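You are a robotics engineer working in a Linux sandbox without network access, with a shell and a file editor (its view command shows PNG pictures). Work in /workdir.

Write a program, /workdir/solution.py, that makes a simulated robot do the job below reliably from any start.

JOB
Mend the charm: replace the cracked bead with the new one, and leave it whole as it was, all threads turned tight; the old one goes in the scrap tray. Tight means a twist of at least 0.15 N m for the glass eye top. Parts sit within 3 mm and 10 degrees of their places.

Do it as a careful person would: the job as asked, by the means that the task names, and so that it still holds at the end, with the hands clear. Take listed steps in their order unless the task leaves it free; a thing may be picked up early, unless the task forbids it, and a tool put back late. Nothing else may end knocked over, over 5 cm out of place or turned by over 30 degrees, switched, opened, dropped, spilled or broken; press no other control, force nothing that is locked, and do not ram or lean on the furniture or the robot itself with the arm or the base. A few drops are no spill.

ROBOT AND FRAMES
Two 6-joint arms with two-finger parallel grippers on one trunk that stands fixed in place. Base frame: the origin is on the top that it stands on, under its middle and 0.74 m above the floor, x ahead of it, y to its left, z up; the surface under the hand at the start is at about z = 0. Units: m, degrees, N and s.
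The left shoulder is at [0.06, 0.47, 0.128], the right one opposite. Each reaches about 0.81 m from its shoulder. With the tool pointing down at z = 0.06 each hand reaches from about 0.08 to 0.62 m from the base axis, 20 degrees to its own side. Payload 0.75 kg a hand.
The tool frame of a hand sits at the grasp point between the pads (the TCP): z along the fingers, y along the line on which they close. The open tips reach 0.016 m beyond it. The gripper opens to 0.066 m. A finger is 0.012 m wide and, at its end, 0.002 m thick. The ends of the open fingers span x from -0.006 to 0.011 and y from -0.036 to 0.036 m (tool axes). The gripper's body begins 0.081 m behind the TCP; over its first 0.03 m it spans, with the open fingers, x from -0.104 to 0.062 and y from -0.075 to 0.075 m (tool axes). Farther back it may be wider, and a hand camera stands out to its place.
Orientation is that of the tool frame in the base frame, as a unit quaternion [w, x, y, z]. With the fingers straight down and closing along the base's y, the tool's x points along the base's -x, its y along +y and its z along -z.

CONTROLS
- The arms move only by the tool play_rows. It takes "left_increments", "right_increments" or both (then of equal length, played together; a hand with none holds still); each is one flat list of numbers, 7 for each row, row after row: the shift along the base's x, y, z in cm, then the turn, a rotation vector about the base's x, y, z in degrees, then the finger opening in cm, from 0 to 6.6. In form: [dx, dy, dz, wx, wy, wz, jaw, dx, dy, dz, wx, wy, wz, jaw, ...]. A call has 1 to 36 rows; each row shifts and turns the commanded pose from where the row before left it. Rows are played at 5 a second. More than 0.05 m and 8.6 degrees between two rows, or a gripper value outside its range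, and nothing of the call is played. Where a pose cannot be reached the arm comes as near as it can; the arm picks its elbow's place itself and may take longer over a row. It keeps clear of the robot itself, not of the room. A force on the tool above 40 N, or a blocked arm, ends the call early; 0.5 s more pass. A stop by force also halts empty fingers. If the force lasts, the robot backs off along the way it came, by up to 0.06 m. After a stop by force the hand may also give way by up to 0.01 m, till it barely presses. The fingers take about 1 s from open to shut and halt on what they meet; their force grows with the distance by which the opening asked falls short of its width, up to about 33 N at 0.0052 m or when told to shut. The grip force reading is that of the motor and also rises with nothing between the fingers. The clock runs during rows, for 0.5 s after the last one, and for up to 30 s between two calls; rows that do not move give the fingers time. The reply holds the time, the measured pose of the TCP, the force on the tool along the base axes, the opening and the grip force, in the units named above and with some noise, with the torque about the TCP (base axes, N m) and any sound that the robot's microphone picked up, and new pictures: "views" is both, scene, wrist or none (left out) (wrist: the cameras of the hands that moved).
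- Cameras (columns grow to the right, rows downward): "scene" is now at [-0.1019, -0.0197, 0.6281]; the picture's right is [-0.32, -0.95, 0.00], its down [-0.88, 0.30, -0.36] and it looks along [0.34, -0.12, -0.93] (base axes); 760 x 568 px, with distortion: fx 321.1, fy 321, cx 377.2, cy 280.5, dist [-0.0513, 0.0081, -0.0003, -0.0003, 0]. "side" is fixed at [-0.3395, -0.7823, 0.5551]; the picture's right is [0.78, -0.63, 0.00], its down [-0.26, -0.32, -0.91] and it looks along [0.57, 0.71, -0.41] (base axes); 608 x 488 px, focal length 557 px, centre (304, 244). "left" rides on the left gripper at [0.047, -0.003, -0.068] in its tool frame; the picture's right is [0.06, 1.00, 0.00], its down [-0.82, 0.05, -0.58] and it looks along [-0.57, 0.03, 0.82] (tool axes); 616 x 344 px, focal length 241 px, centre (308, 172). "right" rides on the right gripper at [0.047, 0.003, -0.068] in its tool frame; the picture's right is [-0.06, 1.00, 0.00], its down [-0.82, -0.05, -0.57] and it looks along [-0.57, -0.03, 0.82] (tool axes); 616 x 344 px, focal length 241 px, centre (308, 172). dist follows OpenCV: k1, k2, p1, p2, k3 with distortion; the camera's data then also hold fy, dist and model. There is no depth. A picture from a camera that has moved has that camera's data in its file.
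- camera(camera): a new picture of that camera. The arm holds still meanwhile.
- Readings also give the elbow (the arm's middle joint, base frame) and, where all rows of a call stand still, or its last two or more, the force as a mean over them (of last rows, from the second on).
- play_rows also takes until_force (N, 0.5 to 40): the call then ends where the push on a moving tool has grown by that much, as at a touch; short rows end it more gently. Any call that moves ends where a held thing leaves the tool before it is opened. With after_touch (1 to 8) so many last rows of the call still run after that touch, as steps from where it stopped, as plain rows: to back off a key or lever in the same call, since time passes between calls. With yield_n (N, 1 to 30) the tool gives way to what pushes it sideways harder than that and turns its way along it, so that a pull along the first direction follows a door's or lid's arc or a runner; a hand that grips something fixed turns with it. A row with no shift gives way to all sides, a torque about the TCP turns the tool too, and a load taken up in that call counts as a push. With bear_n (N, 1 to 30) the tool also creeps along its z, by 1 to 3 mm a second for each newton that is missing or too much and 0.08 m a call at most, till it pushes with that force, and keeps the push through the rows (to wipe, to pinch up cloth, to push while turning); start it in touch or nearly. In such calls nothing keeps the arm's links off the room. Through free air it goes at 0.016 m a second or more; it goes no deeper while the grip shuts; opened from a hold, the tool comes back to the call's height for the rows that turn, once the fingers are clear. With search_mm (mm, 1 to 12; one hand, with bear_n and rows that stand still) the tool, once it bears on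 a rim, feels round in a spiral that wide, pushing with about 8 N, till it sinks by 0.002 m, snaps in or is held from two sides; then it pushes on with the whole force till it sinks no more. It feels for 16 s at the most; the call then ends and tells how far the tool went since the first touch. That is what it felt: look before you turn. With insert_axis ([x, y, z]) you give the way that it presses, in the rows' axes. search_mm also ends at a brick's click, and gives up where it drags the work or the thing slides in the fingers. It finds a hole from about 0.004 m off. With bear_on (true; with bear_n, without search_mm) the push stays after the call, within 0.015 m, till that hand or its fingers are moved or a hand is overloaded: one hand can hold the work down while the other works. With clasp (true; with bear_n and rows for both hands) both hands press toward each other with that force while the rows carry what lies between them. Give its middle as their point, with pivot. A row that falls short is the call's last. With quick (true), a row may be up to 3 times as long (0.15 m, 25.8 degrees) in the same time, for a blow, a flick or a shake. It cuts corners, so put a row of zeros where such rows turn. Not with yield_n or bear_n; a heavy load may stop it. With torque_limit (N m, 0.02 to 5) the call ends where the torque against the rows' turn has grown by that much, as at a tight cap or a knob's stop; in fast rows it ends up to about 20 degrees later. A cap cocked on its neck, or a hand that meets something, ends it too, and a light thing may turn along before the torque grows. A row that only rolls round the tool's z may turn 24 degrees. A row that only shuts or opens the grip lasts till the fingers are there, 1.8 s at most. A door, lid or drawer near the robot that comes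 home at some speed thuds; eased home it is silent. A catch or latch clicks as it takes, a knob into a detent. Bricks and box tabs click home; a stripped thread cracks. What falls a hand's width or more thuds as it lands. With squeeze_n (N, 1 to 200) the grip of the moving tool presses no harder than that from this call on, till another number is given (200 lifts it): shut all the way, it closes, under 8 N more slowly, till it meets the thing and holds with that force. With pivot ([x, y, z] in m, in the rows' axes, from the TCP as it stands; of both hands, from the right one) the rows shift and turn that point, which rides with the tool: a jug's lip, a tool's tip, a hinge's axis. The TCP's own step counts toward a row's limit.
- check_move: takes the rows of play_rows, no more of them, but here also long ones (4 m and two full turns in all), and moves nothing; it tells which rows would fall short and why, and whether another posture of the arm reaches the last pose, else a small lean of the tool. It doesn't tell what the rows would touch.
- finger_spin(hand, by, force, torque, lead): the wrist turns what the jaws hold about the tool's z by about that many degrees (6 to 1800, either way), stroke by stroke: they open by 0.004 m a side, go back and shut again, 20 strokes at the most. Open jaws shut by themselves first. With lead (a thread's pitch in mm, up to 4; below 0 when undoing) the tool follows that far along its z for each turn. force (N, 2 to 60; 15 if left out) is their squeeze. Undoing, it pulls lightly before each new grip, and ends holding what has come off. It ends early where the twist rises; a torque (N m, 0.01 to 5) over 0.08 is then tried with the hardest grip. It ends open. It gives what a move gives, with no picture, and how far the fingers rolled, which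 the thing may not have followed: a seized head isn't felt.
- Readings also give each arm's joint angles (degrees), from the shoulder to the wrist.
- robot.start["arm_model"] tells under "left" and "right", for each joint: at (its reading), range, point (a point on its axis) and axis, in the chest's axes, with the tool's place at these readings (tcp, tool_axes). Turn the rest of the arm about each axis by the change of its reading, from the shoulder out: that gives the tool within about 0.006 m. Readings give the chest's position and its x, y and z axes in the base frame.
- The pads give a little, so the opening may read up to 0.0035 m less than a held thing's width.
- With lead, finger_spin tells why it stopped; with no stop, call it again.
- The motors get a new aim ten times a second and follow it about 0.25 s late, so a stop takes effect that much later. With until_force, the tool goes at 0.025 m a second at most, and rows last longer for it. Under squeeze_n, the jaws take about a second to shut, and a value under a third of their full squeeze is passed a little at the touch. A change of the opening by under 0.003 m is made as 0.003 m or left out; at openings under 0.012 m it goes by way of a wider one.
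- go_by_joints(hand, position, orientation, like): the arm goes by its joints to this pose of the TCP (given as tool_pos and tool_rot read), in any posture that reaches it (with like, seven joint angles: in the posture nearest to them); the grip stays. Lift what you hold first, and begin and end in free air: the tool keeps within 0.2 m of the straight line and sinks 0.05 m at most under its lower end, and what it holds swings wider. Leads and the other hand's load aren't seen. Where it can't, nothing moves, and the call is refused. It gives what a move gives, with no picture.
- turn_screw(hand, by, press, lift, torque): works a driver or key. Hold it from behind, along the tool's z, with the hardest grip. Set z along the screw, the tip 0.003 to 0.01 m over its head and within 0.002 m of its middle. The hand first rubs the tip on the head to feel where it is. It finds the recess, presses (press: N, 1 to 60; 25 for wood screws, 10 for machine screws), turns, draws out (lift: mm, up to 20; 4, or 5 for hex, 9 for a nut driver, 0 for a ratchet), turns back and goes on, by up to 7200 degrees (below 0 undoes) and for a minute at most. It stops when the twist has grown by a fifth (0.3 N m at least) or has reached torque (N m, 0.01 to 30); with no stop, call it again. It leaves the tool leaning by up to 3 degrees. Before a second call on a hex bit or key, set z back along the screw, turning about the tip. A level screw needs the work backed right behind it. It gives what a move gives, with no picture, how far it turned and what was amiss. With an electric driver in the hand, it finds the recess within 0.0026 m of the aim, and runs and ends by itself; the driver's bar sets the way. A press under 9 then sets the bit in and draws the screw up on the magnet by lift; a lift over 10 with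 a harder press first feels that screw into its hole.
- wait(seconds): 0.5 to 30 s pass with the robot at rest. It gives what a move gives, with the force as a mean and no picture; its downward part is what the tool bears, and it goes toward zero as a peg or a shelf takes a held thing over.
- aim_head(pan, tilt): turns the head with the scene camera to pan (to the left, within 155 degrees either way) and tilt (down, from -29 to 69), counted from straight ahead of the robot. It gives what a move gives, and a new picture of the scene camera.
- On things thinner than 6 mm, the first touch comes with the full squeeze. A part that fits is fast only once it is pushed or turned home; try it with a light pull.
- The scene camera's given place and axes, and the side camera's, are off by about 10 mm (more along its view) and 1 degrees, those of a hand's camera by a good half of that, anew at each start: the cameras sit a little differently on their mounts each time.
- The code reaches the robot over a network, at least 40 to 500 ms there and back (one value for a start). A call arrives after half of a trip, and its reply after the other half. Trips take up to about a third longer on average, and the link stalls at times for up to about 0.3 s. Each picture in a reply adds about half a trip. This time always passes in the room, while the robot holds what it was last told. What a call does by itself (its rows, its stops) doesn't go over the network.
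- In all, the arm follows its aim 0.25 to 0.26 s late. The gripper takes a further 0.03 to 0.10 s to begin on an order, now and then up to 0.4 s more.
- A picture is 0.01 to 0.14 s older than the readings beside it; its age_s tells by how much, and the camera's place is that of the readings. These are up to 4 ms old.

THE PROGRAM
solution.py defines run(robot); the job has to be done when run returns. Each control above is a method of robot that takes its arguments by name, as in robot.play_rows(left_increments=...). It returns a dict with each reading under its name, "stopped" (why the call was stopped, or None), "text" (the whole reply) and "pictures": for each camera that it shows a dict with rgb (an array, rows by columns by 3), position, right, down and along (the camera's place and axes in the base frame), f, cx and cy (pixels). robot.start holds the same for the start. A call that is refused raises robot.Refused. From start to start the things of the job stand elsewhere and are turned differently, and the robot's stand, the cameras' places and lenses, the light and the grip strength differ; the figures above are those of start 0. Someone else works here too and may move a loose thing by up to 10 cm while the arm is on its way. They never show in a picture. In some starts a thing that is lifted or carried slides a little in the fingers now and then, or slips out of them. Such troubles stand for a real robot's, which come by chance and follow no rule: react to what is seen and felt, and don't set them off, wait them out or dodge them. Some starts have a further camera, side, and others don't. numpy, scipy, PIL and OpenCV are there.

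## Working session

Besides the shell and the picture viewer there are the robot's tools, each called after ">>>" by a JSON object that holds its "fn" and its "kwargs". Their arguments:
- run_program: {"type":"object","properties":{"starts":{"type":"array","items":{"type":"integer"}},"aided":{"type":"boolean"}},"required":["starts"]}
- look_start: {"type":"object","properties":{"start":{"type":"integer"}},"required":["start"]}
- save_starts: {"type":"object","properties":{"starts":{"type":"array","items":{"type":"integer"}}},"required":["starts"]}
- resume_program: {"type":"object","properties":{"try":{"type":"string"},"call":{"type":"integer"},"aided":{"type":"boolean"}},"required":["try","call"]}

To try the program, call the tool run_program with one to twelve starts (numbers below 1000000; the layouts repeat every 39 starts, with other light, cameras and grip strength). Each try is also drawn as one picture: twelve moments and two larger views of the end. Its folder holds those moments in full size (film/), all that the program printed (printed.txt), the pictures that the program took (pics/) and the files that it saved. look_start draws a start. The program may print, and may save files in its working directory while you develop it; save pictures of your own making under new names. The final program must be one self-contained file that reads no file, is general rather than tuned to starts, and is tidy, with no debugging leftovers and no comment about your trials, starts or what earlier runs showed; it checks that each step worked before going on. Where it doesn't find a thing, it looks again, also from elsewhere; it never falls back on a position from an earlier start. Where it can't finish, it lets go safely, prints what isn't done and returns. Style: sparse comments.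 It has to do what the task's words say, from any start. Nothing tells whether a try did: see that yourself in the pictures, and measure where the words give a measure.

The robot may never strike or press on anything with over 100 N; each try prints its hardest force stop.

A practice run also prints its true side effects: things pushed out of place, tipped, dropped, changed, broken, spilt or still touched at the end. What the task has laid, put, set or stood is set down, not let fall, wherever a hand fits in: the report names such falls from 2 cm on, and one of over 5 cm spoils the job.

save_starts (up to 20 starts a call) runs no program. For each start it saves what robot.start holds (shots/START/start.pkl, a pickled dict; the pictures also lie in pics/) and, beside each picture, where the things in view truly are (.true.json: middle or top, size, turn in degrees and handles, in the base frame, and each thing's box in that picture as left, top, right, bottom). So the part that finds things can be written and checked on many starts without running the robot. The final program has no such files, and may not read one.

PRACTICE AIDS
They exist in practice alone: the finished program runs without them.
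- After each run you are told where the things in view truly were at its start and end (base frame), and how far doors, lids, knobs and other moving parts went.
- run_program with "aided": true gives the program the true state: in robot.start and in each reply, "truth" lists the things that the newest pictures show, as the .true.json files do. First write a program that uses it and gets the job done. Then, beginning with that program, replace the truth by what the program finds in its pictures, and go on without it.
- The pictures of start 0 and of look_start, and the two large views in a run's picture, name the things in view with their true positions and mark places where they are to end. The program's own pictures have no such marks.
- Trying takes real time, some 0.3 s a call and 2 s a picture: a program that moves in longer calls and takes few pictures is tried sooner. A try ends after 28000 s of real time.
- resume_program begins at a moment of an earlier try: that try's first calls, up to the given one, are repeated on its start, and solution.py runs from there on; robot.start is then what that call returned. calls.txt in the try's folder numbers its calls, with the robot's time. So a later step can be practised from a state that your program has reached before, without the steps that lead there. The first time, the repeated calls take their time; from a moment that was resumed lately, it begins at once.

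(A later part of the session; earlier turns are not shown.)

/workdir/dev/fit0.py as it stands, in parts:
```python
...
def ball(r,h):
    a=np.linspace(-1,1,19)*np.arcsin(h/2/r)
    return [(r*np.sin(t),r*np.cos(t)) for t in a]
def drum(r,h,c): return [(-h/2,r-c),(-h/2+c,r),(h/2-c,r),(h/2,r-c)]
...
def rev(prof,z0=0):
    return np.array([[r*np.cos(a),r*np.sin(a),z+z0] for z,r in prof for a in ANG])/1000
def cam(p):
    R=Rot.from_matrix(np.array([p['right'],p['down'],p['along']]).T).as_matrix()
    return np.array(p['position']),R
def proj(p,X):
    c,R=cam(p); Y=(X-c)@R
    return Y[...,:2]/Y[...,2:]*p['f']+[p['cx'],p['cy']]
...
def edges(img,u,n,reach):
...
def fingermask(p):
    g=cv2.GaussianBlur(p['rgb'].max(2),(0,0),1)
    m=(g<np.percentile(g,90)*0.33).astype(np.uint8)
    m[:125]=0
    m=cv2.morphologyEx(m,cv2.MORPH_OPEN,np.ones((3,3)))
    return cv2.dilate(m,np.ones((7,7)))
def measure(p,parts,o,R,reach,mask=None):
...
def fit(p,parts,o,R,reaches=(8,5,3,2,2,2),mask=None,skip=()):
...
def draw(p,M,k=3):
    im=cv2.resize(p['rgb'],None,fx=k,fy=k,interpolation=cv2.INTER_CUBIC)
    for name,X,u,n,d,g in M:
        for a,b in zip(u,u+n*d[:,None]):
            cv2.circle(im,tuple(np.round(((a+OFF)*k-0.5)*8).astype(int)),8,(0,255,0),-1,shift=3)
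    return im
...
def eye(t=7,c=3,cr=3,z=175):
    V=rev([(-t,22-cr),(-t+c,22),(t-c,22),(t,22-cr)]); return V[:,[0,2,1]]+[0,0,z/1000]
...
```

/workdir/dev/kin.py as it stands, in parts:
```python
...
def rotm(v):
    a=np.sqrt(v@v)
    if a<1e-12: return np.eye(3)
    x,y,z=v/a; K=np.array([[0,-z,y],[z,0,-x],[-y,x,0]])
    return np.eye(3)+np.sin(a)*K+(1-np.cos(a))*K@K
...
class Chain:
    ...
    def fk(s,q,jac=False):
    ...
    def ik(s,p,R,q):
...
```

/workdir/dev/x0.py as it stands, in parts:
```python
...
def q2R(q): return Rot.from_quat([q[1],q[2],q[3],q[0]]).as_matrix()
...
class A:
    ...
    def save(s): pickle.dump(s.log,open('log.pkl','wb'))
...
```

```bash
cd /workdir && cat > /tmp/shape.py <<'E'
import sys; sys.path.insert(0,'/workdir/dev')
from fit0 import *
import pickle
np.set_printoptions(precision=2,suppress=True,linewidth=220)
D=[d for d in pickle.load(open('/tmp/D.pkl','rb')) if d['q']>0.6]
D=D[::2]+D[-8:]
Q=dict(Q); Q.update(az=43.6,bz=85.4,ar=17,br=16,sr=11,sc=1.5,wc=1.5,et=6,ec=2.5,er=2.5,ez=175,capr=9,fR=45,wz=106,kz=125,sz=65)
def model(q):
    return {'foot':rev([(0,q['fR']-q['fb']),(q['fb'],q['fR']),(q['fh']-q['fc'],q['fR']),(q['fh'],45-q['fr'])]),
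    'collar':rev([(q['fh'],q['c0']),(q['c2'],q['c0']),(28,q['c1'])]),
    'amethyst':rev(ball(q['ar'],31),q['az']),'brass':rev(drum(q['sr'],12,q['sc']),q['sz']),'bead':rev(ball(q['br'],29),q['bz']),'spacer':rev(drum(12,12,q['wc']),q['wz']),
    'carn':rev([(-13,q['k0']),(-q['k2'],q['k1']),(-q['k3'],12),(q['k3'],12),(q['k2'],q['k1']),(13,q['k0'])],q['kz']),
    'cap':rev([(138,q['capr']),(q['e0'],q['capr']),(q['e1'],q['e2'])]),'eye':eye(q['et'],q['ec'],q['er'],q['ez'])}
free=['fh','fc','fr','c0','c2','ar','br','az','sr','sc','wc','k0','k1','e0','e1','e2','et','ec','er','capr','ez']
for it in range(4):
    parts=model(Q); var=[model({**Q,k:Q[k]+0.1}) for k in free]
    A=np.eye(len(free))*1.0; b=np.zeros(len(free)); st={}
    for d in D:
        p=d['p']; mask=fingermask(p); o,R,q,M=fit(p,parts,d['o'],d['R'],reaches=(2,2),mask=mask); d['o'],d['R']=o,R
        M=measure(p,parts,o,R,2,mask); c,Rc=cam(p); Js=[];Jp=[];E=[];W=[]
        for name,X,u,n,dd,g in M:
            h0=(proj(p,parts[name]@R.T+o)@n.T).max(0)
            Js.append(np.stack([((proj(p,v[name]@R.T+o)@n.T).max(0)-h0)/0.1 if not np.array_equal(v[name],parts[name]) else 0*h0 for v in var],1))
            Y=(X-c)@Rc; G=np.c_[n,-(n*Y[:,:2]).sum(1)/Y[:,2]]*(p['f']/Y[:,2:])@Rc.T
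            Jp.append(np.c_[G,np.cross(X-o,G)]); E.append(dd); W.append(np.clip(g/30,0,1)/(1+(dd/0.4)**2)); st.setdefault(name,[]).extend(dd)
        Js,Jp,E,W=map(np.concatenate,(Js,Jp,E,W)); s=np.sqrt(W)
        Js*=s[:,None];Jp*=s[:,None];E=E*s
        Pm=np.linalg.lstsq(Jp,np.c_[Js,E],rcond=None)[0]; Z=np.c_[Js,E]-Jp@Pm
        A+=Z[:,:-1].T@Z[:,:-1]; b+=Z[:,:-1].T@Z[:,-1]
    x=np.linalg.solve(A,b)*1.5
    for k,v in zip(free,x): Q[k]=Q[k]+v
    Q['fc']=max(Q['fc'],0.3)
    print({k:round(float(Q[k]),2) for k in free}); 
print({k:(round(float(np.median(v)),2),round(float(np.median(np.abs(v))),2)) for k,v in st.items()})
E
python3 /tmp/shape.py
cat > /tmp/kc.py <<'E'
import sys; sys.path.insert(0,'/workdir/dev')
from fit0 import *
import pickle
from scipy.optimize import least_squares
np.set_printoptions(precision=2,suppress=True,linewidth=220)
DD=pickle.load(open('/tmp/D.pkl','rb'))
for run,s in (('005_start1',1),('005_start5',5)):
  st=pickle.load(open(f'/workdir/shots/{s}/start.pkl','rb'))
  for h in('right','left'):
    D=[d for d in DD if d['run']==run and d['h']==h and d['q']>0.63]; ch=Chain(st,h)
    for d in D:
        r=d['r']; pt=np.array(r[h+'_tool_pos']); Rt=q2R(r[h+'_tool_rot']); c,Rc=cam(d['p'])
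        d['qq']=ch.ik(pt,Rt,d['qq']); d['ot']=(d['o']-pt)@Rt; d['at']=d['R'][:,2]@Rt; d['ct']=(c-pt)@Rt
    def res(x,raw=False):
        E=[]
        for d in D:
            p,R,J,P=ch.fk(d['qq'],True); g=np.array([np.cross(p-P[i],[0,0,-1])@J[3:,i] for i in range(6)])
            q=d['qq']+x[:6]; q[1]+=x[12]*(g[1]-0.45); q[2]+=x[13]*(g[2]-0.3)
            p,R=ch.fk(q); Re=rotm(x[9:12]); o=p+R@(d['ct']+x[6:9]+Re@(d['ot']-d['ct'])); a=R@Re@d['at']
            E.append(np.r_[(o+a*0.1-d['c']-[0,0,0.1])*1000,np.degrees(a[:2])*2])
        if raw: return np.array(E)
        return np.r_[np.ravel(E),x[:6]/0.03,x[6:9]/0.005,x[9:12]/0.01,x[12:14]/0.05]
    x=least_squares(res,np.zeros(14),loss='soft_l1').x; E=res(x,True)
    print(run,h,len(D),'dq',np.degrees(x[:6]),'cam',x[6:9]*1000,np.degrees(x[9:12]),'sag',np.degrees(x[12:]),'\n  rms',np.sqrt((E**2).mean(0)),'med',np.median(np.abs(E),0))
    if s==1 and h=='right': print(E.T)
E
python3 /tmp/kc.py
```

```text
{'fh': 17.53, 'fc': 3.0, 'fr': 4.81, 'c0': 14.89, 'c2': 21.34, 'ar': 17.1, 'br': 16.09, 'az': 42.32, 'sr': 10.98, 'sc': 1.31, 'wc': 1.34, 'k0': 8.34, 'k1': 10.98, 'e0': 149.69, 'e1': 154.11, 'e2': 5.07, 'et': 5.89, 'ec': 2.61, 'er': 2.54, 'capr': 8.87, 'ez': 175.19}
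{'fh': 18.22, 'fc': 3.49, 'fr': 5.47, 'c0': 15.6, 'c2': 20.87, 'ar': 17.2, 'br': 16.14, 'az': 41.97, 'sr': 11.0, 'sc': 1.18, 'wc': 1.22, 'k0': 8.64, 'k1': 10.98, 'e0': 149.85, 'e1': 154.63, 'e2': 4.81, 'et': 5.88, 'ec': 2.65, 'er': 2.64, 'capr': 8.85, 'ez': 175.21}
{'fh': 18.46, 'fc': 3.74, 'fr': 6.1, 'c0': 15.77, 'c2': 20.55, 'ar': 17.26, 'br': 16.18, 'az': 41.78, 'sr': 11.02, 'sc': 1.06, 'wc': 1.12, 'k0': 8.92, 'k1': 10.98, 'e0': 149.82, 'e1': 155.0, 'e2': 4.78, 'et': 5.89, 'ec': 2.69, 'er': 2.69, 'capr': 8.85, 'ez': 175.21}
{'fh': 18.62, 'fc': 4.01, 'fr': 6.69, 'c0': 15.88, 'c2': 20.36, 'ar': 17.29, 'br': 16.2, 'az': 41.63, 'sr': 11.03, 'sc': 0.99, 'wc': 1.05, 'k0': 9.15, 'k1': 10.97, 'e0': 149.94, 'e1': 155.27, 'e2': 4.55, 'et': 5.89, 'ec': 2.74, 'er': 2.73, 'capr': 8.85, 'ez': 175.19}
{'eye': (-0.06, 0.37), 'cap': (-0.04, 0.25), 'carn': (0.0, 0.34), 'spacer': (0.01, 0.26), 'bead': (0.01, 0.39), 'brass': (0.01, 0.28), 'amethyst': (0.04, 0.36), 'foot': (0.0, 0.16), 'collar': (0.0, 0.16)}
005_start1 right 22 dq [-0.61 -0.08 -0.05  0.44  0.76 -1.22] cam [-1.87 -2.41 -5.62] [-0.37 -0.23 -0.09] sag [-0.59 -0.96] 
  rms [0.37 1.21 0.92 0.35 0.99] med [0.22 0.52 0.53 0.25 0.34]
[[-0.03  0.24  0.07  0.19  0.42 -0.75 -0.21 -0.07  0.51  0.72  0.02 -0.03 -0.42 -0.05 -0.44 -0.18 -0.41 -0.05  0.25  0.76 -0.24 -0.19]
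 [ 1.92  0.62 -0.36 -0.66  0.38  0.25 -2.23 -0.99  0.29  4.04 -0.56 -0.17  0.76  0.47 -0.41 -0.05 -0.48 -0.7  -0.62 -0.32  0.33  1.62]
 [-1.48 -0.48 -0.03  0.59 -0.88  0.2   2.28 -0.35  0.17  0.31  0.42  0.01 -0.88 -0.44  1.16 -0.58  1.49  0.37 -0.41  1.26 -0.65 -1.52]
 [ 0.19  0.01 -0.05 -0.12 -0.31  0.08 -0.35 -0.78 -0.62  0.29 -0.55 -0.63  0.46 -0.21 -0.33  0.3  -0.1  -0.2  -0.35  0.03 -0.02  0.19]
 [-0.1  -0.42  0.05  0.35  0.05  0.01 -0.6  -2.44 -1.73  3.12 -0.69 -0.67  0.77  0.01  0.07 -0.16  0.33  0.34  0.48  0.2  -0.19 -0.21]]
005_start1 left 21 dq [-0.59 -1.43  1.85  1.78 -1.29 -3.12] cam [  3.36   1.33 -10.64] [-0.12  0.32  0.16] sag [ 1.42 -3.07] 
  rms [0.53 0.81 1.41 0.31 0.62] med [0.25 0.61 1.28 0.17 0.22]
005_start5 right 15 dq [ 0.41  0.57  0.55 -2.16  0.21 -4.1 ] cam [ 0.47  0.24 -5.6 ] [ 0.27  0.06 -0.19] sag [-0.62 -2.26] 
  rms [0.24 1.18 0.53 0.35 0.97] med [0.14 0.31 0.26 0.24 0.28]
005_start5 left 18 dq [ 0.42 -0.39  1.38  1.56 -2.77 -1.45] cam [-6.53 -4.92  1.53] [ 0.07 -0.26  0.17] sag [ 1.55 -2.38] 
  rms [0.51 1.4  0.98 0.64 0.66] med [0.35 0.44 0.73 0.17 0.35]
```

```bash
cd /workdir && rm -f /tmp/m.png; cat > /tmp/an2.py <<'E'
import sys; sys.path.insert(0,'/workdir/dev')
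from fit0 import *
import pickle
from PIL import Image
D=pickle.load(open('/tmp/D.pkl','rb'))
ims=[]
for k in (8,6,3):
    d=D[k]; p=d['p']; parts=model(Q); parts['eye']=eye(5.9,2.7,2.7)
    M=measure(p,parts,d['o'],d['R'],2); u=proj(p,d['o']+[0,0,0.035]); K=5
    im=draw(p,M,K); x=int(u[0]*K); y=max(0,int(u[1]*K)-330)
    ims.append(im[y:y+700,x-280:x+280])
Image.fromarray(np.hstack(ims)).save('/tmp/m.png')
E
python3 /tmp/an2.py
```

```text
Traceback (most recent call last):
  File "/tmp/an2.py", line 12, in <module>
    Image.fromarray(np.hstack(ims)).save('/tmp/m.png')
                    ~~~~~~~~~^^^^^
ValueError: all the input array dimensions except for the concatenation axis must match exactly, but along dimension 0, the array at index 0 has size 508 and the array at index 1 has size 700
```

View /tmp/m.png

```text
The path /tmp/m.png does not exist. Please provide a valid path.
```

```bash
cd /workdir && sed -i 's/y=max(0,int(u\[1\]\*K)-330)/y=min(344*K-700,max(0,int(u[1]*K)-330))/; s/for k in (8,6,3)/for k in (7,6,3)/' /tmp/an2.py; python3 /tmp/an2.py
```

```text
(no output)
```

View /tmp/m.png

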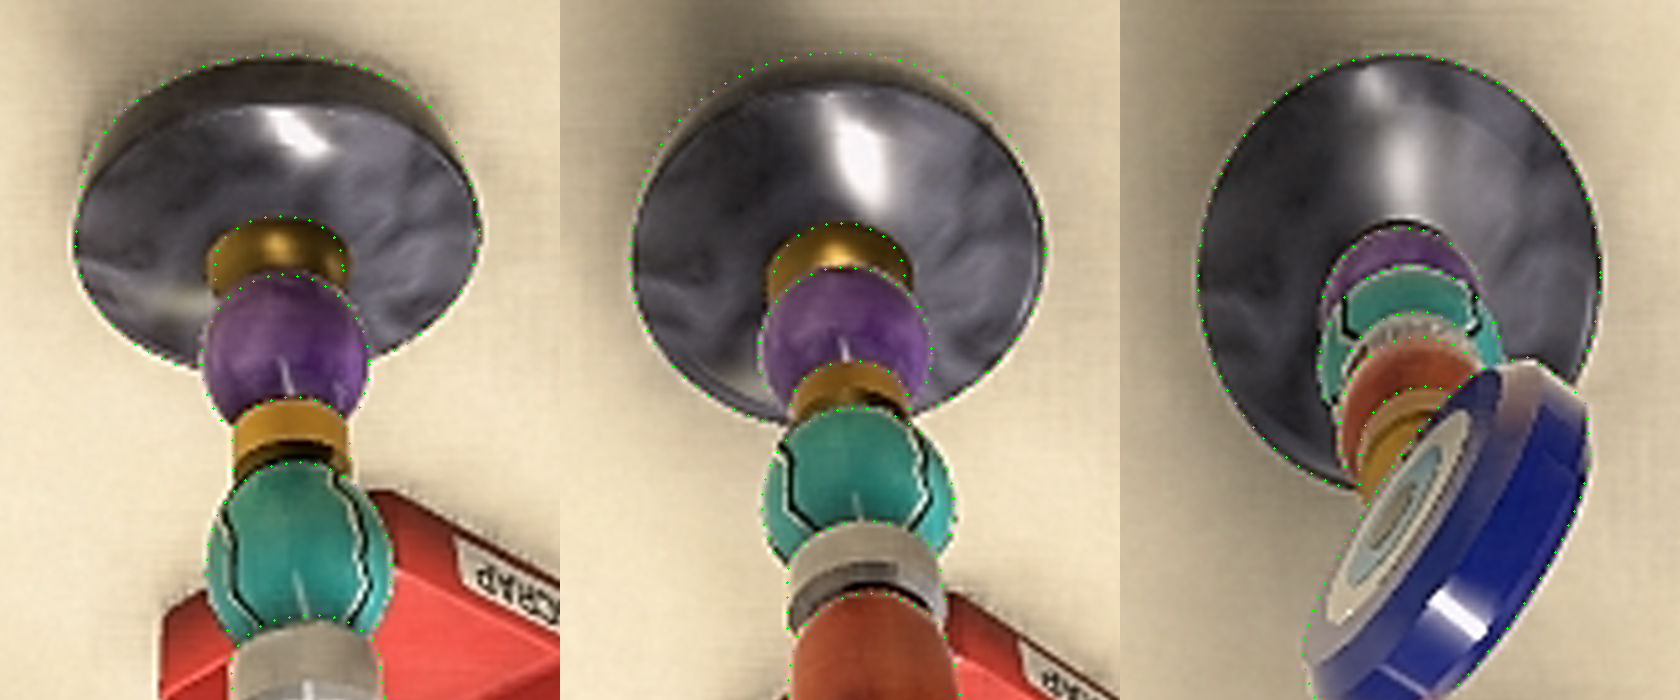

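```bash
cd /workdir && rm -f /tmp/m.png; cat > /tmp/an2.py <<'E'
import sys; sys.path.insert(0,'/workdir/dev')
from fit0 import *
import pickle
from PIL import Image
log=pickle.load(open('/workdir/runs/005_start5/log.pkl','rb'))
L=[r for t,r in log if t=='jaw']
print([(r['hand'],r[r['hand']+'_opening']) for r in L])
ims=[]
for k in (0,4,6,9):
    r=L[k]; p=r['pictures'][r['hand']]; h=r['hand']
    im=(255*(p['rgb']/255.)**0.55).astype(np.uint8)
    K=3; im=cv2.resize(im,None,fx=K,fy=K,interpolation=cv2.INTER_CUBIC)
    pt=np.array(r[h+'_tool_pos']); Rt=q2R(r[h+'_tool_rot']); w=r[h+'_opening']/2
    for X in [(0,0,0),(0.006,w,0.016),(0.006,-w,0.016),(-0.006,w,0.016),(-0.006,-w,0.016)]:
        cv2.circle(im,tuple(np.round(proj(p,pt+Rt@X)*K).astype(int)),3,(255,0,0),-1)
    ims.append(im[100*K:290*K,170*K:450*K])
Image.fromarray(np.vstack([np.hstack(ims[:2]),np.hstack(ims[2:])])).save('/tmp/m.png')
E
python3 /tmp/an2.py
```

```text
[('right', 0.0659), ('right', 0.0499), ('right', 0.04), ('right', 0.032), ('right', 0.024), ('right', 0.015), ('right', 0.0), ('right', 0.024), ('right', 0.0658), ('left', 0.0659), ('left', 0.0499), ('left', 0.04), ('left', 0.032), ('left', 0.024), ('left', 0.015), ('left', 0.0), ('left', 0.024), ('left', 0.0659)]
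```

View /tmp/m.png

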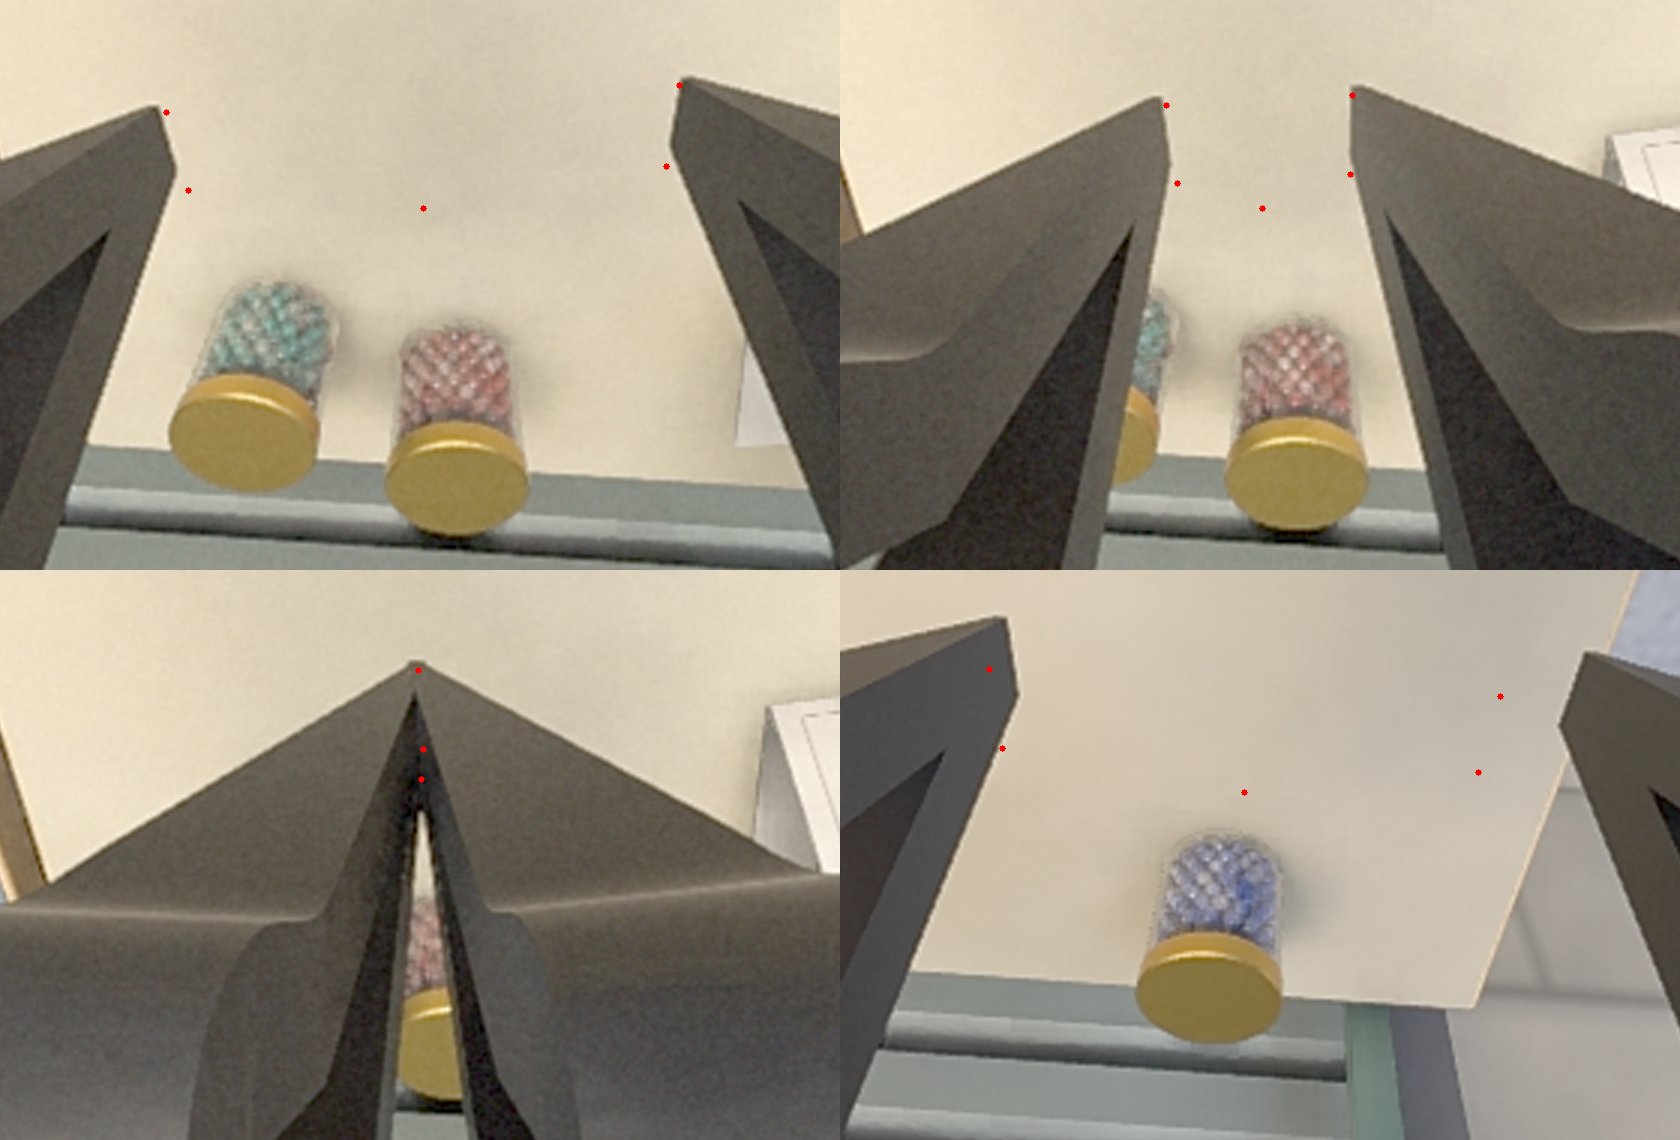

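```bash
cd /workdir && cat > /tmp/fing.py <<'E'
import sys; sys.path.insert(0,'/workdir/dev')
from fit0 import *
import pickle
from scipy.optimize import least_squares
np.set_printoptions(precision=2,suppress=True,linewidth=220)
def toolcam(r,h):
    p=dict(r['pictures'][h]); pt=np.array(r[h+'_tool_pos']); Rt=q2R(r[h+'_tool_rot']); c,Rc=cam(p)
    return dict(rgb=p['rgb'],c=(c-pt)@Rt,R=Rt.T@Rc,f=p['f'],w=r[h+'_opening']/2)
def pj(v,x,X):
    Y=(X-v['c']-x[:3])@(rotm(x[3:])@v['R']); return Y[...,:2]/Y[...,2:]*v['f']+[308,172]
def segs(g,w):
    xa,xb,zt,ya,yo,xc,yc,xd,yd=g/1000
    S=[]
    for s in(-1,1):
        A=[xa,s*(w+ya),zt];Ao=[xa,s*(w+ya+yo),zt];B=[xb,s*(w+ya),zt];C=[xc,s*(w+yc),-0.03];Dd=[xd,s*(w+yd),-0.01]
        S+=[(Dd,Ao,s,12),(A,B,s,6),(B,C,s,16)]
    return S
def samples(v,x,g):
    U=[];N=[];I=[]
    for i,(a,b,s,n) in enumerate(segs(g,v['w'])):
        ua,ub=pj(v,x,np.array([a,b])); t=np.linspace(0.12,0.88,n)[:,None] if n<10 else np.linspace(0.05,0.95,n)[:,None]
        d=(ub-ua)/np.linalg.norm(ub-ua); U.append(ua+(ub-ua)*t); N.append(np.tile([-d[1]*s,d[0]*s],(n,1))); I+=[i]*n
    return np.vstack(U),np.vstack(N),np.array(I)
def resid(v,x,g,P,I):
    S=segs(g,v['w']); E=np.zeros(len(P))
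    for i,(a,b,s,n) in enumerate(S):
        ua,ub=pj(v,x,np.array([a,b])); d=(ub-ua)/np.linalg.norm(ub-ua); E[I==i]=(P[I==i]-ua)@[-d[1]*s,d[0]*s]
    return E
log=pickle.load(open('/workdir/runs/005_start5/log.pkl','rb')); L5=[r for t,r in log if t=='jaw']
v=[toolcam(L5[k],'right') for k in(0,4,6)]
def r0(y):
    g=np.array([6,-4,16,1,1,0,0,y[0],y[1]]); 
    return [resid(vv,np.zeros(6),g,np.array([p]),np.array([0]))[0] for vv,p in zip(v,[(170,153.3),(170,179.3),(183.3,205)])]
y=least_squares(r0,[10,15]).x; print(y,r0(y))
g=np.array([6.5,-3.5,16,1,1,-9,3,y[0],y[1]])
G=[]
for s in range(40):
    st=pickle.load(open(f'/workdir/shots/{s}/start.pkl','rb'))
    for h in('left','right'): G.append([toolcam(st,h)])
print(np.std([x[0]['c'] for x in G[::2]],0)*1000,np.mean([x[0]['c'] for x in G[::2]],0)*1000,np.mean([x[0]['c'] for x in G[1::2]],0)*1000,[x[0]['f'] for x in G[:20]])
for s in(1,5):
    L=[r for t,r in pickle.load(open(f'/workdir/runs/005_start{s}/log.pkl','rb')) if t=='jaw']
    for h in('left','right'): G.append([toolcam(r,h) for r in L if r['hand']==h and r[h+'_opening']>0.02])
X=[]
for grp in G:
    v=grp[0]; gray=cv2.GaussianBlur(v['rgb'].astype(np.float32).max(2),(0,0),1.5); best=None
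    for dz in(-0.012,-0.006,0,0.006,0.012):
        x=np.r_[v['R'][:,2]*dz,0,0,0]; U,N,I=samples(v,x,g); k=np.isin(I,(0,1,3,4))|(U[:,1]<200); U=U[k];N=N[k]; sh=np.mgrid[-36:37,-36:37].reshape(2,-1).T
        def at(P): P=np.round(P[None]+sh[:,None]).astype(int); return gray[np.clip(P[...,1],0,343),np.clip(P[...,0],0,615)]
        a,b=at(U+3*N),at(U-3*N); sc=np.clip((a-b)/(a+b+20),-0.3,0.3).mean(1); j=sc.argmax()
        if best is None or sc[j]>best[0]: best=(sc[j],x[:3]-v['R']@np.r_[sh[j],0]*(0.094-dz)/v['f'])
    X.append(np.r_[best[1],0,0,0]); v['sc']=best[0]
print(np.array([grp[0]['sc'] for grp in G]))
for reach in(6,5,4,3,2,2):
    A=np.diag([.01,.01,.01,.01,.01,.01,.01,.01,.01]); b=np.zeros(9); qs=[]
    for j,grp in enumerate(G):
        Ms=[]
        for v in grp:
            U,N,I=samples(v,X[j],g); d,gr=edges(v['rgb'].astype(np.float32),U,N,reach); Ms.append((v,U+N*d[:,None],I,np.sqrt(np.clip(gr/30,0,1))))
        def f(x,g=g): return np.r_[np.concatenate([resid(v,x,g,P,I)*w/0.2 for v,P,I,w in Ms])]
        def fp(x): return np.r_[x[:3]/0.005,x[3:]/0.008]
        x=least_squares(lambda x:np.r_[f(x),fp(x)*0.5],X[j],loss='cauchy',f_scale=reach,x_scale=0.005).x; X[j]=x
        e=f(x); q=np.mean(np.abs(e)<2.5); qs.append(q)
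        if q<0.4: continue
        w=1/np.sqrt(1+(e/reach)**2)
        Jx=np.stack([(f(x+np.eye(6)[i]*1e-5)-e)/1e-5 for i in range(6)],1)*w[:,None]; Jg=np.stack([(f(x,g+np.eye(9)[i]*1e-2)-e)/1e-2 for i in range(9)],1)*w[:,None]
        Jx=np.vstack([Jx,np.diag([200]*3+[125]*3)]); Z=np.vstack([np.c_[Jg,e*w],np.c_[np.zeros((6,9)),fp(x)]])
        Z=Z-Jx@np.linalg.lstsq(Jx,Z,rcond=None)[0]; A+=Z[:,:9].T@Z[:,:9]; b-=Z[:,:9].T@Z[:,9]
    g=g+np.linalg.solve(A,b); ok=np.array(qs)>0.7
    print(reach,g,ok.sum(),np.mean(np.array(X)[ok],0)*1000,np.std(np.array(X)[ok],0)*1000)
print(np.array(X[-4:])*1000,qs[-4:])
E
python3 /tmp/fing.py
```

```text
[14.05  8.93] [np.float64(-0.562657138314587), np.float64(0.3410176131192891), np.float64(-0.09809897996446547)]
[0.26 0.14 0.21] [ 48.39  -1.8  -67.84] [ 47.05   1.99 -68.54] [240.8, 240.8, 240.8, 240.8, 240.8, 240.8, 240.8, 240.8, 240.8, 240.8, 240.8, 240.8, 240.8, 240.8, 240.8, 240.8, 240.8, 240.8, 240.8, 240.8]
[0.29 0.3  0.29 0.26 0.26 0.3  0.29 0.25 0.29 0.3  0.28 0.26 0.21 0.3  0.3  0.28 0.28 0.29 0.29 0.23 0.29 0.3  0.28 0.3  0.24 0.25 0.27 0.28 0.24 0.29 0.29 0.24 0.3  0.29 0.29 0.29 0.3  0.26 0.23 0.27 0.24 0.24 0.28
 0.28 0.29 0.22 0.3  0.25 0.3  0.3  0.29 0.27 0.27 0.26 0.26 0.24 0.29 0.25 0.28 0.29 0.27 0.27 0.3  0.29 0.3  0.3  0.3  0.28 0.29 0.27 0.29 0.3  0.28 0.27 0.29 0.28 0.3  0.29 0.29 0.27 0.27 0.27 0.3  0.29]
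6 [ 9.61 -1.87 18.15  0.63 -1.06 -8.4   2.61 15.18 12.77] 0 [nan nan nan nan nan nan] [nan nan nan nan nan nan]
5 [10.66 -1.04 18.88  0.65 -0.31 -8.38  2.89 15.71 15.68] 1 [  3.24 -10.29  -1.57 -55.72 -14.14 -29.45] [0. 0. 0. 0. 0. 0.]
4 [10.61 -0.6  18.84  0.63  1.94 -7.68  2.96 16.33 16.9 ] 4 [ 4.19 -1.67 -5.02  1.06  1.44  2.32] [ 3.34  8.93  4.08 49.04  5.91 27.02]
3 [10.4  -0.6  18.92  0.68  2.58 -6.79  2.78 16.77 17.18] 9 [ -2.02  -4.33   2.68 -22.47 -12.25 -17.38] [ 8.56  9.2   6.65 48.87 51.83 22.52]
2 [ 9.65 -1.14 19.38  0.88  3.3  -6.09  2.45 17.   16.41] 34 [-2.39  0.92  2.28 10.39  3.8   7.83] [ 7.89 12.    4.91 70.19 65.37 52.62]
2 [ 9.11 -1.57 19.69  1.04  3.45 -5.83  2.16 16.95 15.65] 33 [ -0.49   0.97   2.16  11.55 -17.33   6.37] [ 7.78 10.76  5.45 59.25 56.14 49.42]
[[   9.92    0.48   -4.13   -9.53  -39.16    5.13]
 [   4.85   -1.82   -0.24   -5.24  -49.49   11.66]
 [   3.92   -5.16    3.01    9.09 -129.88   -2.92]
 [   8.79    1.3     4.34    8.64  -60.32    6.38]] [np.float64(0.5189075630252101), np.float64(0.542016806722689), np.float64(0.7163865546218487), np.float64(0.4327731092436975)]
numpy/_core/fromnumeric.py:3860: RuntimeWarning: Mean of empty slice.
  return _methods._mean(a, axis=axis, dtype=dtype,
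numpy/_core/_methods.py:136: RuntimeWarning: invalid value encountered in divide
  ret = um.true_divide(
numpy/_core/_methods.py:222: RuntimeWarning: Degrees of freedom <= 0 for slice
  ret = _var(a, axis=axis, dtype=dtype, out=out, ddof=ddof,
numpy/_core/_methods.py:180: RuntimeWarning: invalid value encountered in divide
  arrmean = um.true_divide(arrmean, div, out=arrmean,
numpy/_core/_methods.py:211: RuntimeWarning: invalid value encountered in divide
  ret = um.true_divide(
```

```bash
cd /workdir && cat > /tmp/fing2.py <<'E'
import sys; sys.path.insert(0,'/workdir/dev')
from fit0 import *
import pickle
from scipy.optimize import least_squares
np.set_printoptions(precision=2,suppress=True,linewidth=220)
def toolcam(r,h):
    p=dict(r['pictures'][h]); pt=np.array(r[h+'_tool_pos']); Rt=q2R(r[h+'_tool_rot']); c,Rc=cam(p)
    return dict(rgb=p['rgb'],c=(c-pt)@Rt,R=Rt.T@Rc,f=p['f'],w=r[h+'_opening']/2)
def corners(v):
    img=v['rgb'].astype(np.float32); g=cv2.GaussianBlur(img.max(2),(0,0),0.7)
    thr=(np.percentile(g[60:170,200:420],70)+np.percentile(g[180:300],15))/2
    m=cv2.morphologyEx((g<thr).astype(np.uint8),cv2.MORPH_OPEN,np.ones((2,2))); n,lab=cv2.connectedComponents(m); out=[]
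    for s,x0 in((-1,308-v['w']*2500-70),(1,308+v['w']*2500+70)):
        k=lab[200,int(x0)]
        if k==0: return
        mm=(lab==k); mm[:95]=0; mm[:, :int(308+s*v['w']*2500)-35]=0; mm[:,int(308+s*v['w']*2500)+35:]=0
        ys,xs=np.nonzero(mm); j=np.argmin(ys-0.2*(-s)*xs); A=np.array([xs[j]+.5,ys[j]+.0])
        w=v['w']/0.033; L=[]
        for a,d,l in ((A+[s*6,2.2],[s*1,0.36],26),(A+[-s*1.5,4],[-s*0.25*w,1],13),(A+[-s*(1+4*w),30],[s*(0.1+0.3*w),1],36)):
            d=np.array(d)/np.linalg.norm(d); a=a.copy()
            for reach in(7,4,2,2):
                U=a+np.linspace(0,l,l)[:,None]*d; N=np.tile([-d[1],d[0]],(l,1)); e,gr=edges(img,U,N,reach); P=U+N*e[:,None]
                vx,vy,x,y=cv2.fitLine(P.astype(np.float32),cv2.DIST_HUBER,0.3,0.01,0.01)[:,0]; d2=np.array([vx,vy],float); d=d2*np.sign(d2@d); a=np.array([x,y])+d*((a-[x,y])@d)
            L.append((a,d,np.sqrt(np.mean(((P-a)@[-d[1],d[0]])**2))))
        if max(l[2] for l in L)>0.3: return
        def X(l1,l2): t=np.linalg.solve(np.c_[l1[1],-l2[1]],l2[0]-l1[0]); return l1[0]+l1[1]*t[0]
        out.append([X(L[0],L[1]),X(L[1],L[2]),L[0][0]+L[0][1]*26,L[2][0]+L[2][1]*36])
    return np.array(out)
G=[]
for s in(1,5):
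    L=[r for t,r in pickle.load(open(f'/workdir/runs/005_start{s}/log.pkl','rb')) if t=='jaw']
    for h in('left','right'): G.append([toolcam(r,h) for r in L if r['hand']==h and r[h+'_opening']>0.03])
for s in range(40):
    st=pickle.load(open(f'/workdir/shots/{s}/start.pkl','rb'))
    for h in('left','right'): G.append([toolcam(st,h)])
GG=[]
for grp in G:
    for v in grp:
        try: v['k']=corners(v)
        except Exception as e: v['k']=None
    grp=[v for v in grp if v['k'] is not None]
    if grp: GG.append(grp)
print([len(g) for g in GG])
def pj(v,x,X):
    Y=(X-v['c']-x[:3])@(rotm(x[3:])@v['R']); return Y[...,:2]/Y[...,2:]*v['f']+[308,172]
def res(z,raw=False):
    xa,ya,xb,yb,zt,xc,yc,xd,yd=z[:9]/1000; E=[];E2=[]
    for j,grp in enumerate(GG):
        x=z[9+6*j:15+6*j]/1000
        for v in grp:
            for s,k in zip((-1,1),v['k']):
                w=v['w']; u=pj(v,x,np.array([[xa,s*(w+ya),zt],[xb,s*(w+yb),zt],[xd,s*(w+yd),0.0],[xc,s*(w+yc),-0.01]]))
                def dl(p,a,b): d=(b-a)/np.linalg.norm(b-a); return (p-a)@[-d[1],d[0]]
                E.append(np.r_[(u[:2]-k[:2]).ravel()*[1,1,1,.5],dl(k[2],u[0],u[2]),dl(k[3],u[1],u[3])]/0.15)
        E2.append(np.r_[x[:3]/0.004,x[3:]/0.006])
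    return np.array(E)*0.15 if raw else np.r_[np.ravel(E),np.ravel(E2)]
z=least_squares(res,np.r_[6,0.5,-4,0.5,16,-7,1,10,12,np.zeros(6*len(GG))],loss='soft_l1',max_nfev=40).x
print('xa,ya,xb,yb,zt,xc,yc,xd,yd',z[:9]); X=z[9:].reshape(-1,6); print(X[:4],X.mean(0),X.std(0)); print(np.median(np.abs(res(z,True)),0))
E
python3 /tmp/fing2.py
```

```text
[5, 5, 5, 1, 1, 1, 1, 1, 1, 1, 1, 1, 1, 1, 1, 1, 1, 1, 1, 1, 1, 1, 1, 1, 1, 1]
xa,ya,xb,yb,zt,xc,yc,xd,yd [ 9.67  0.02 -0.74 -0.02 15.83 -9.62  2.35 12.45  8.24]
[[-1.69 -2.03 -2.7  -3.7  -0.26  7.64]
 [-6.46 -5.48  6.44  1.95 -0.36 -2.94]
 [ 1.64  0.28  0.61  0.88 -0.1  -0.53]
 [ 3.87  0.81 -6.75 -1.12 -0.06  1.47]] [-0.26 -0.01  0.06 -0.14 -0.02  0.24] [4.03 3.36 6.51 1.13 0.31 1.99]
[0.18 0.31 0.1  0.17 0.22 0.12]
```

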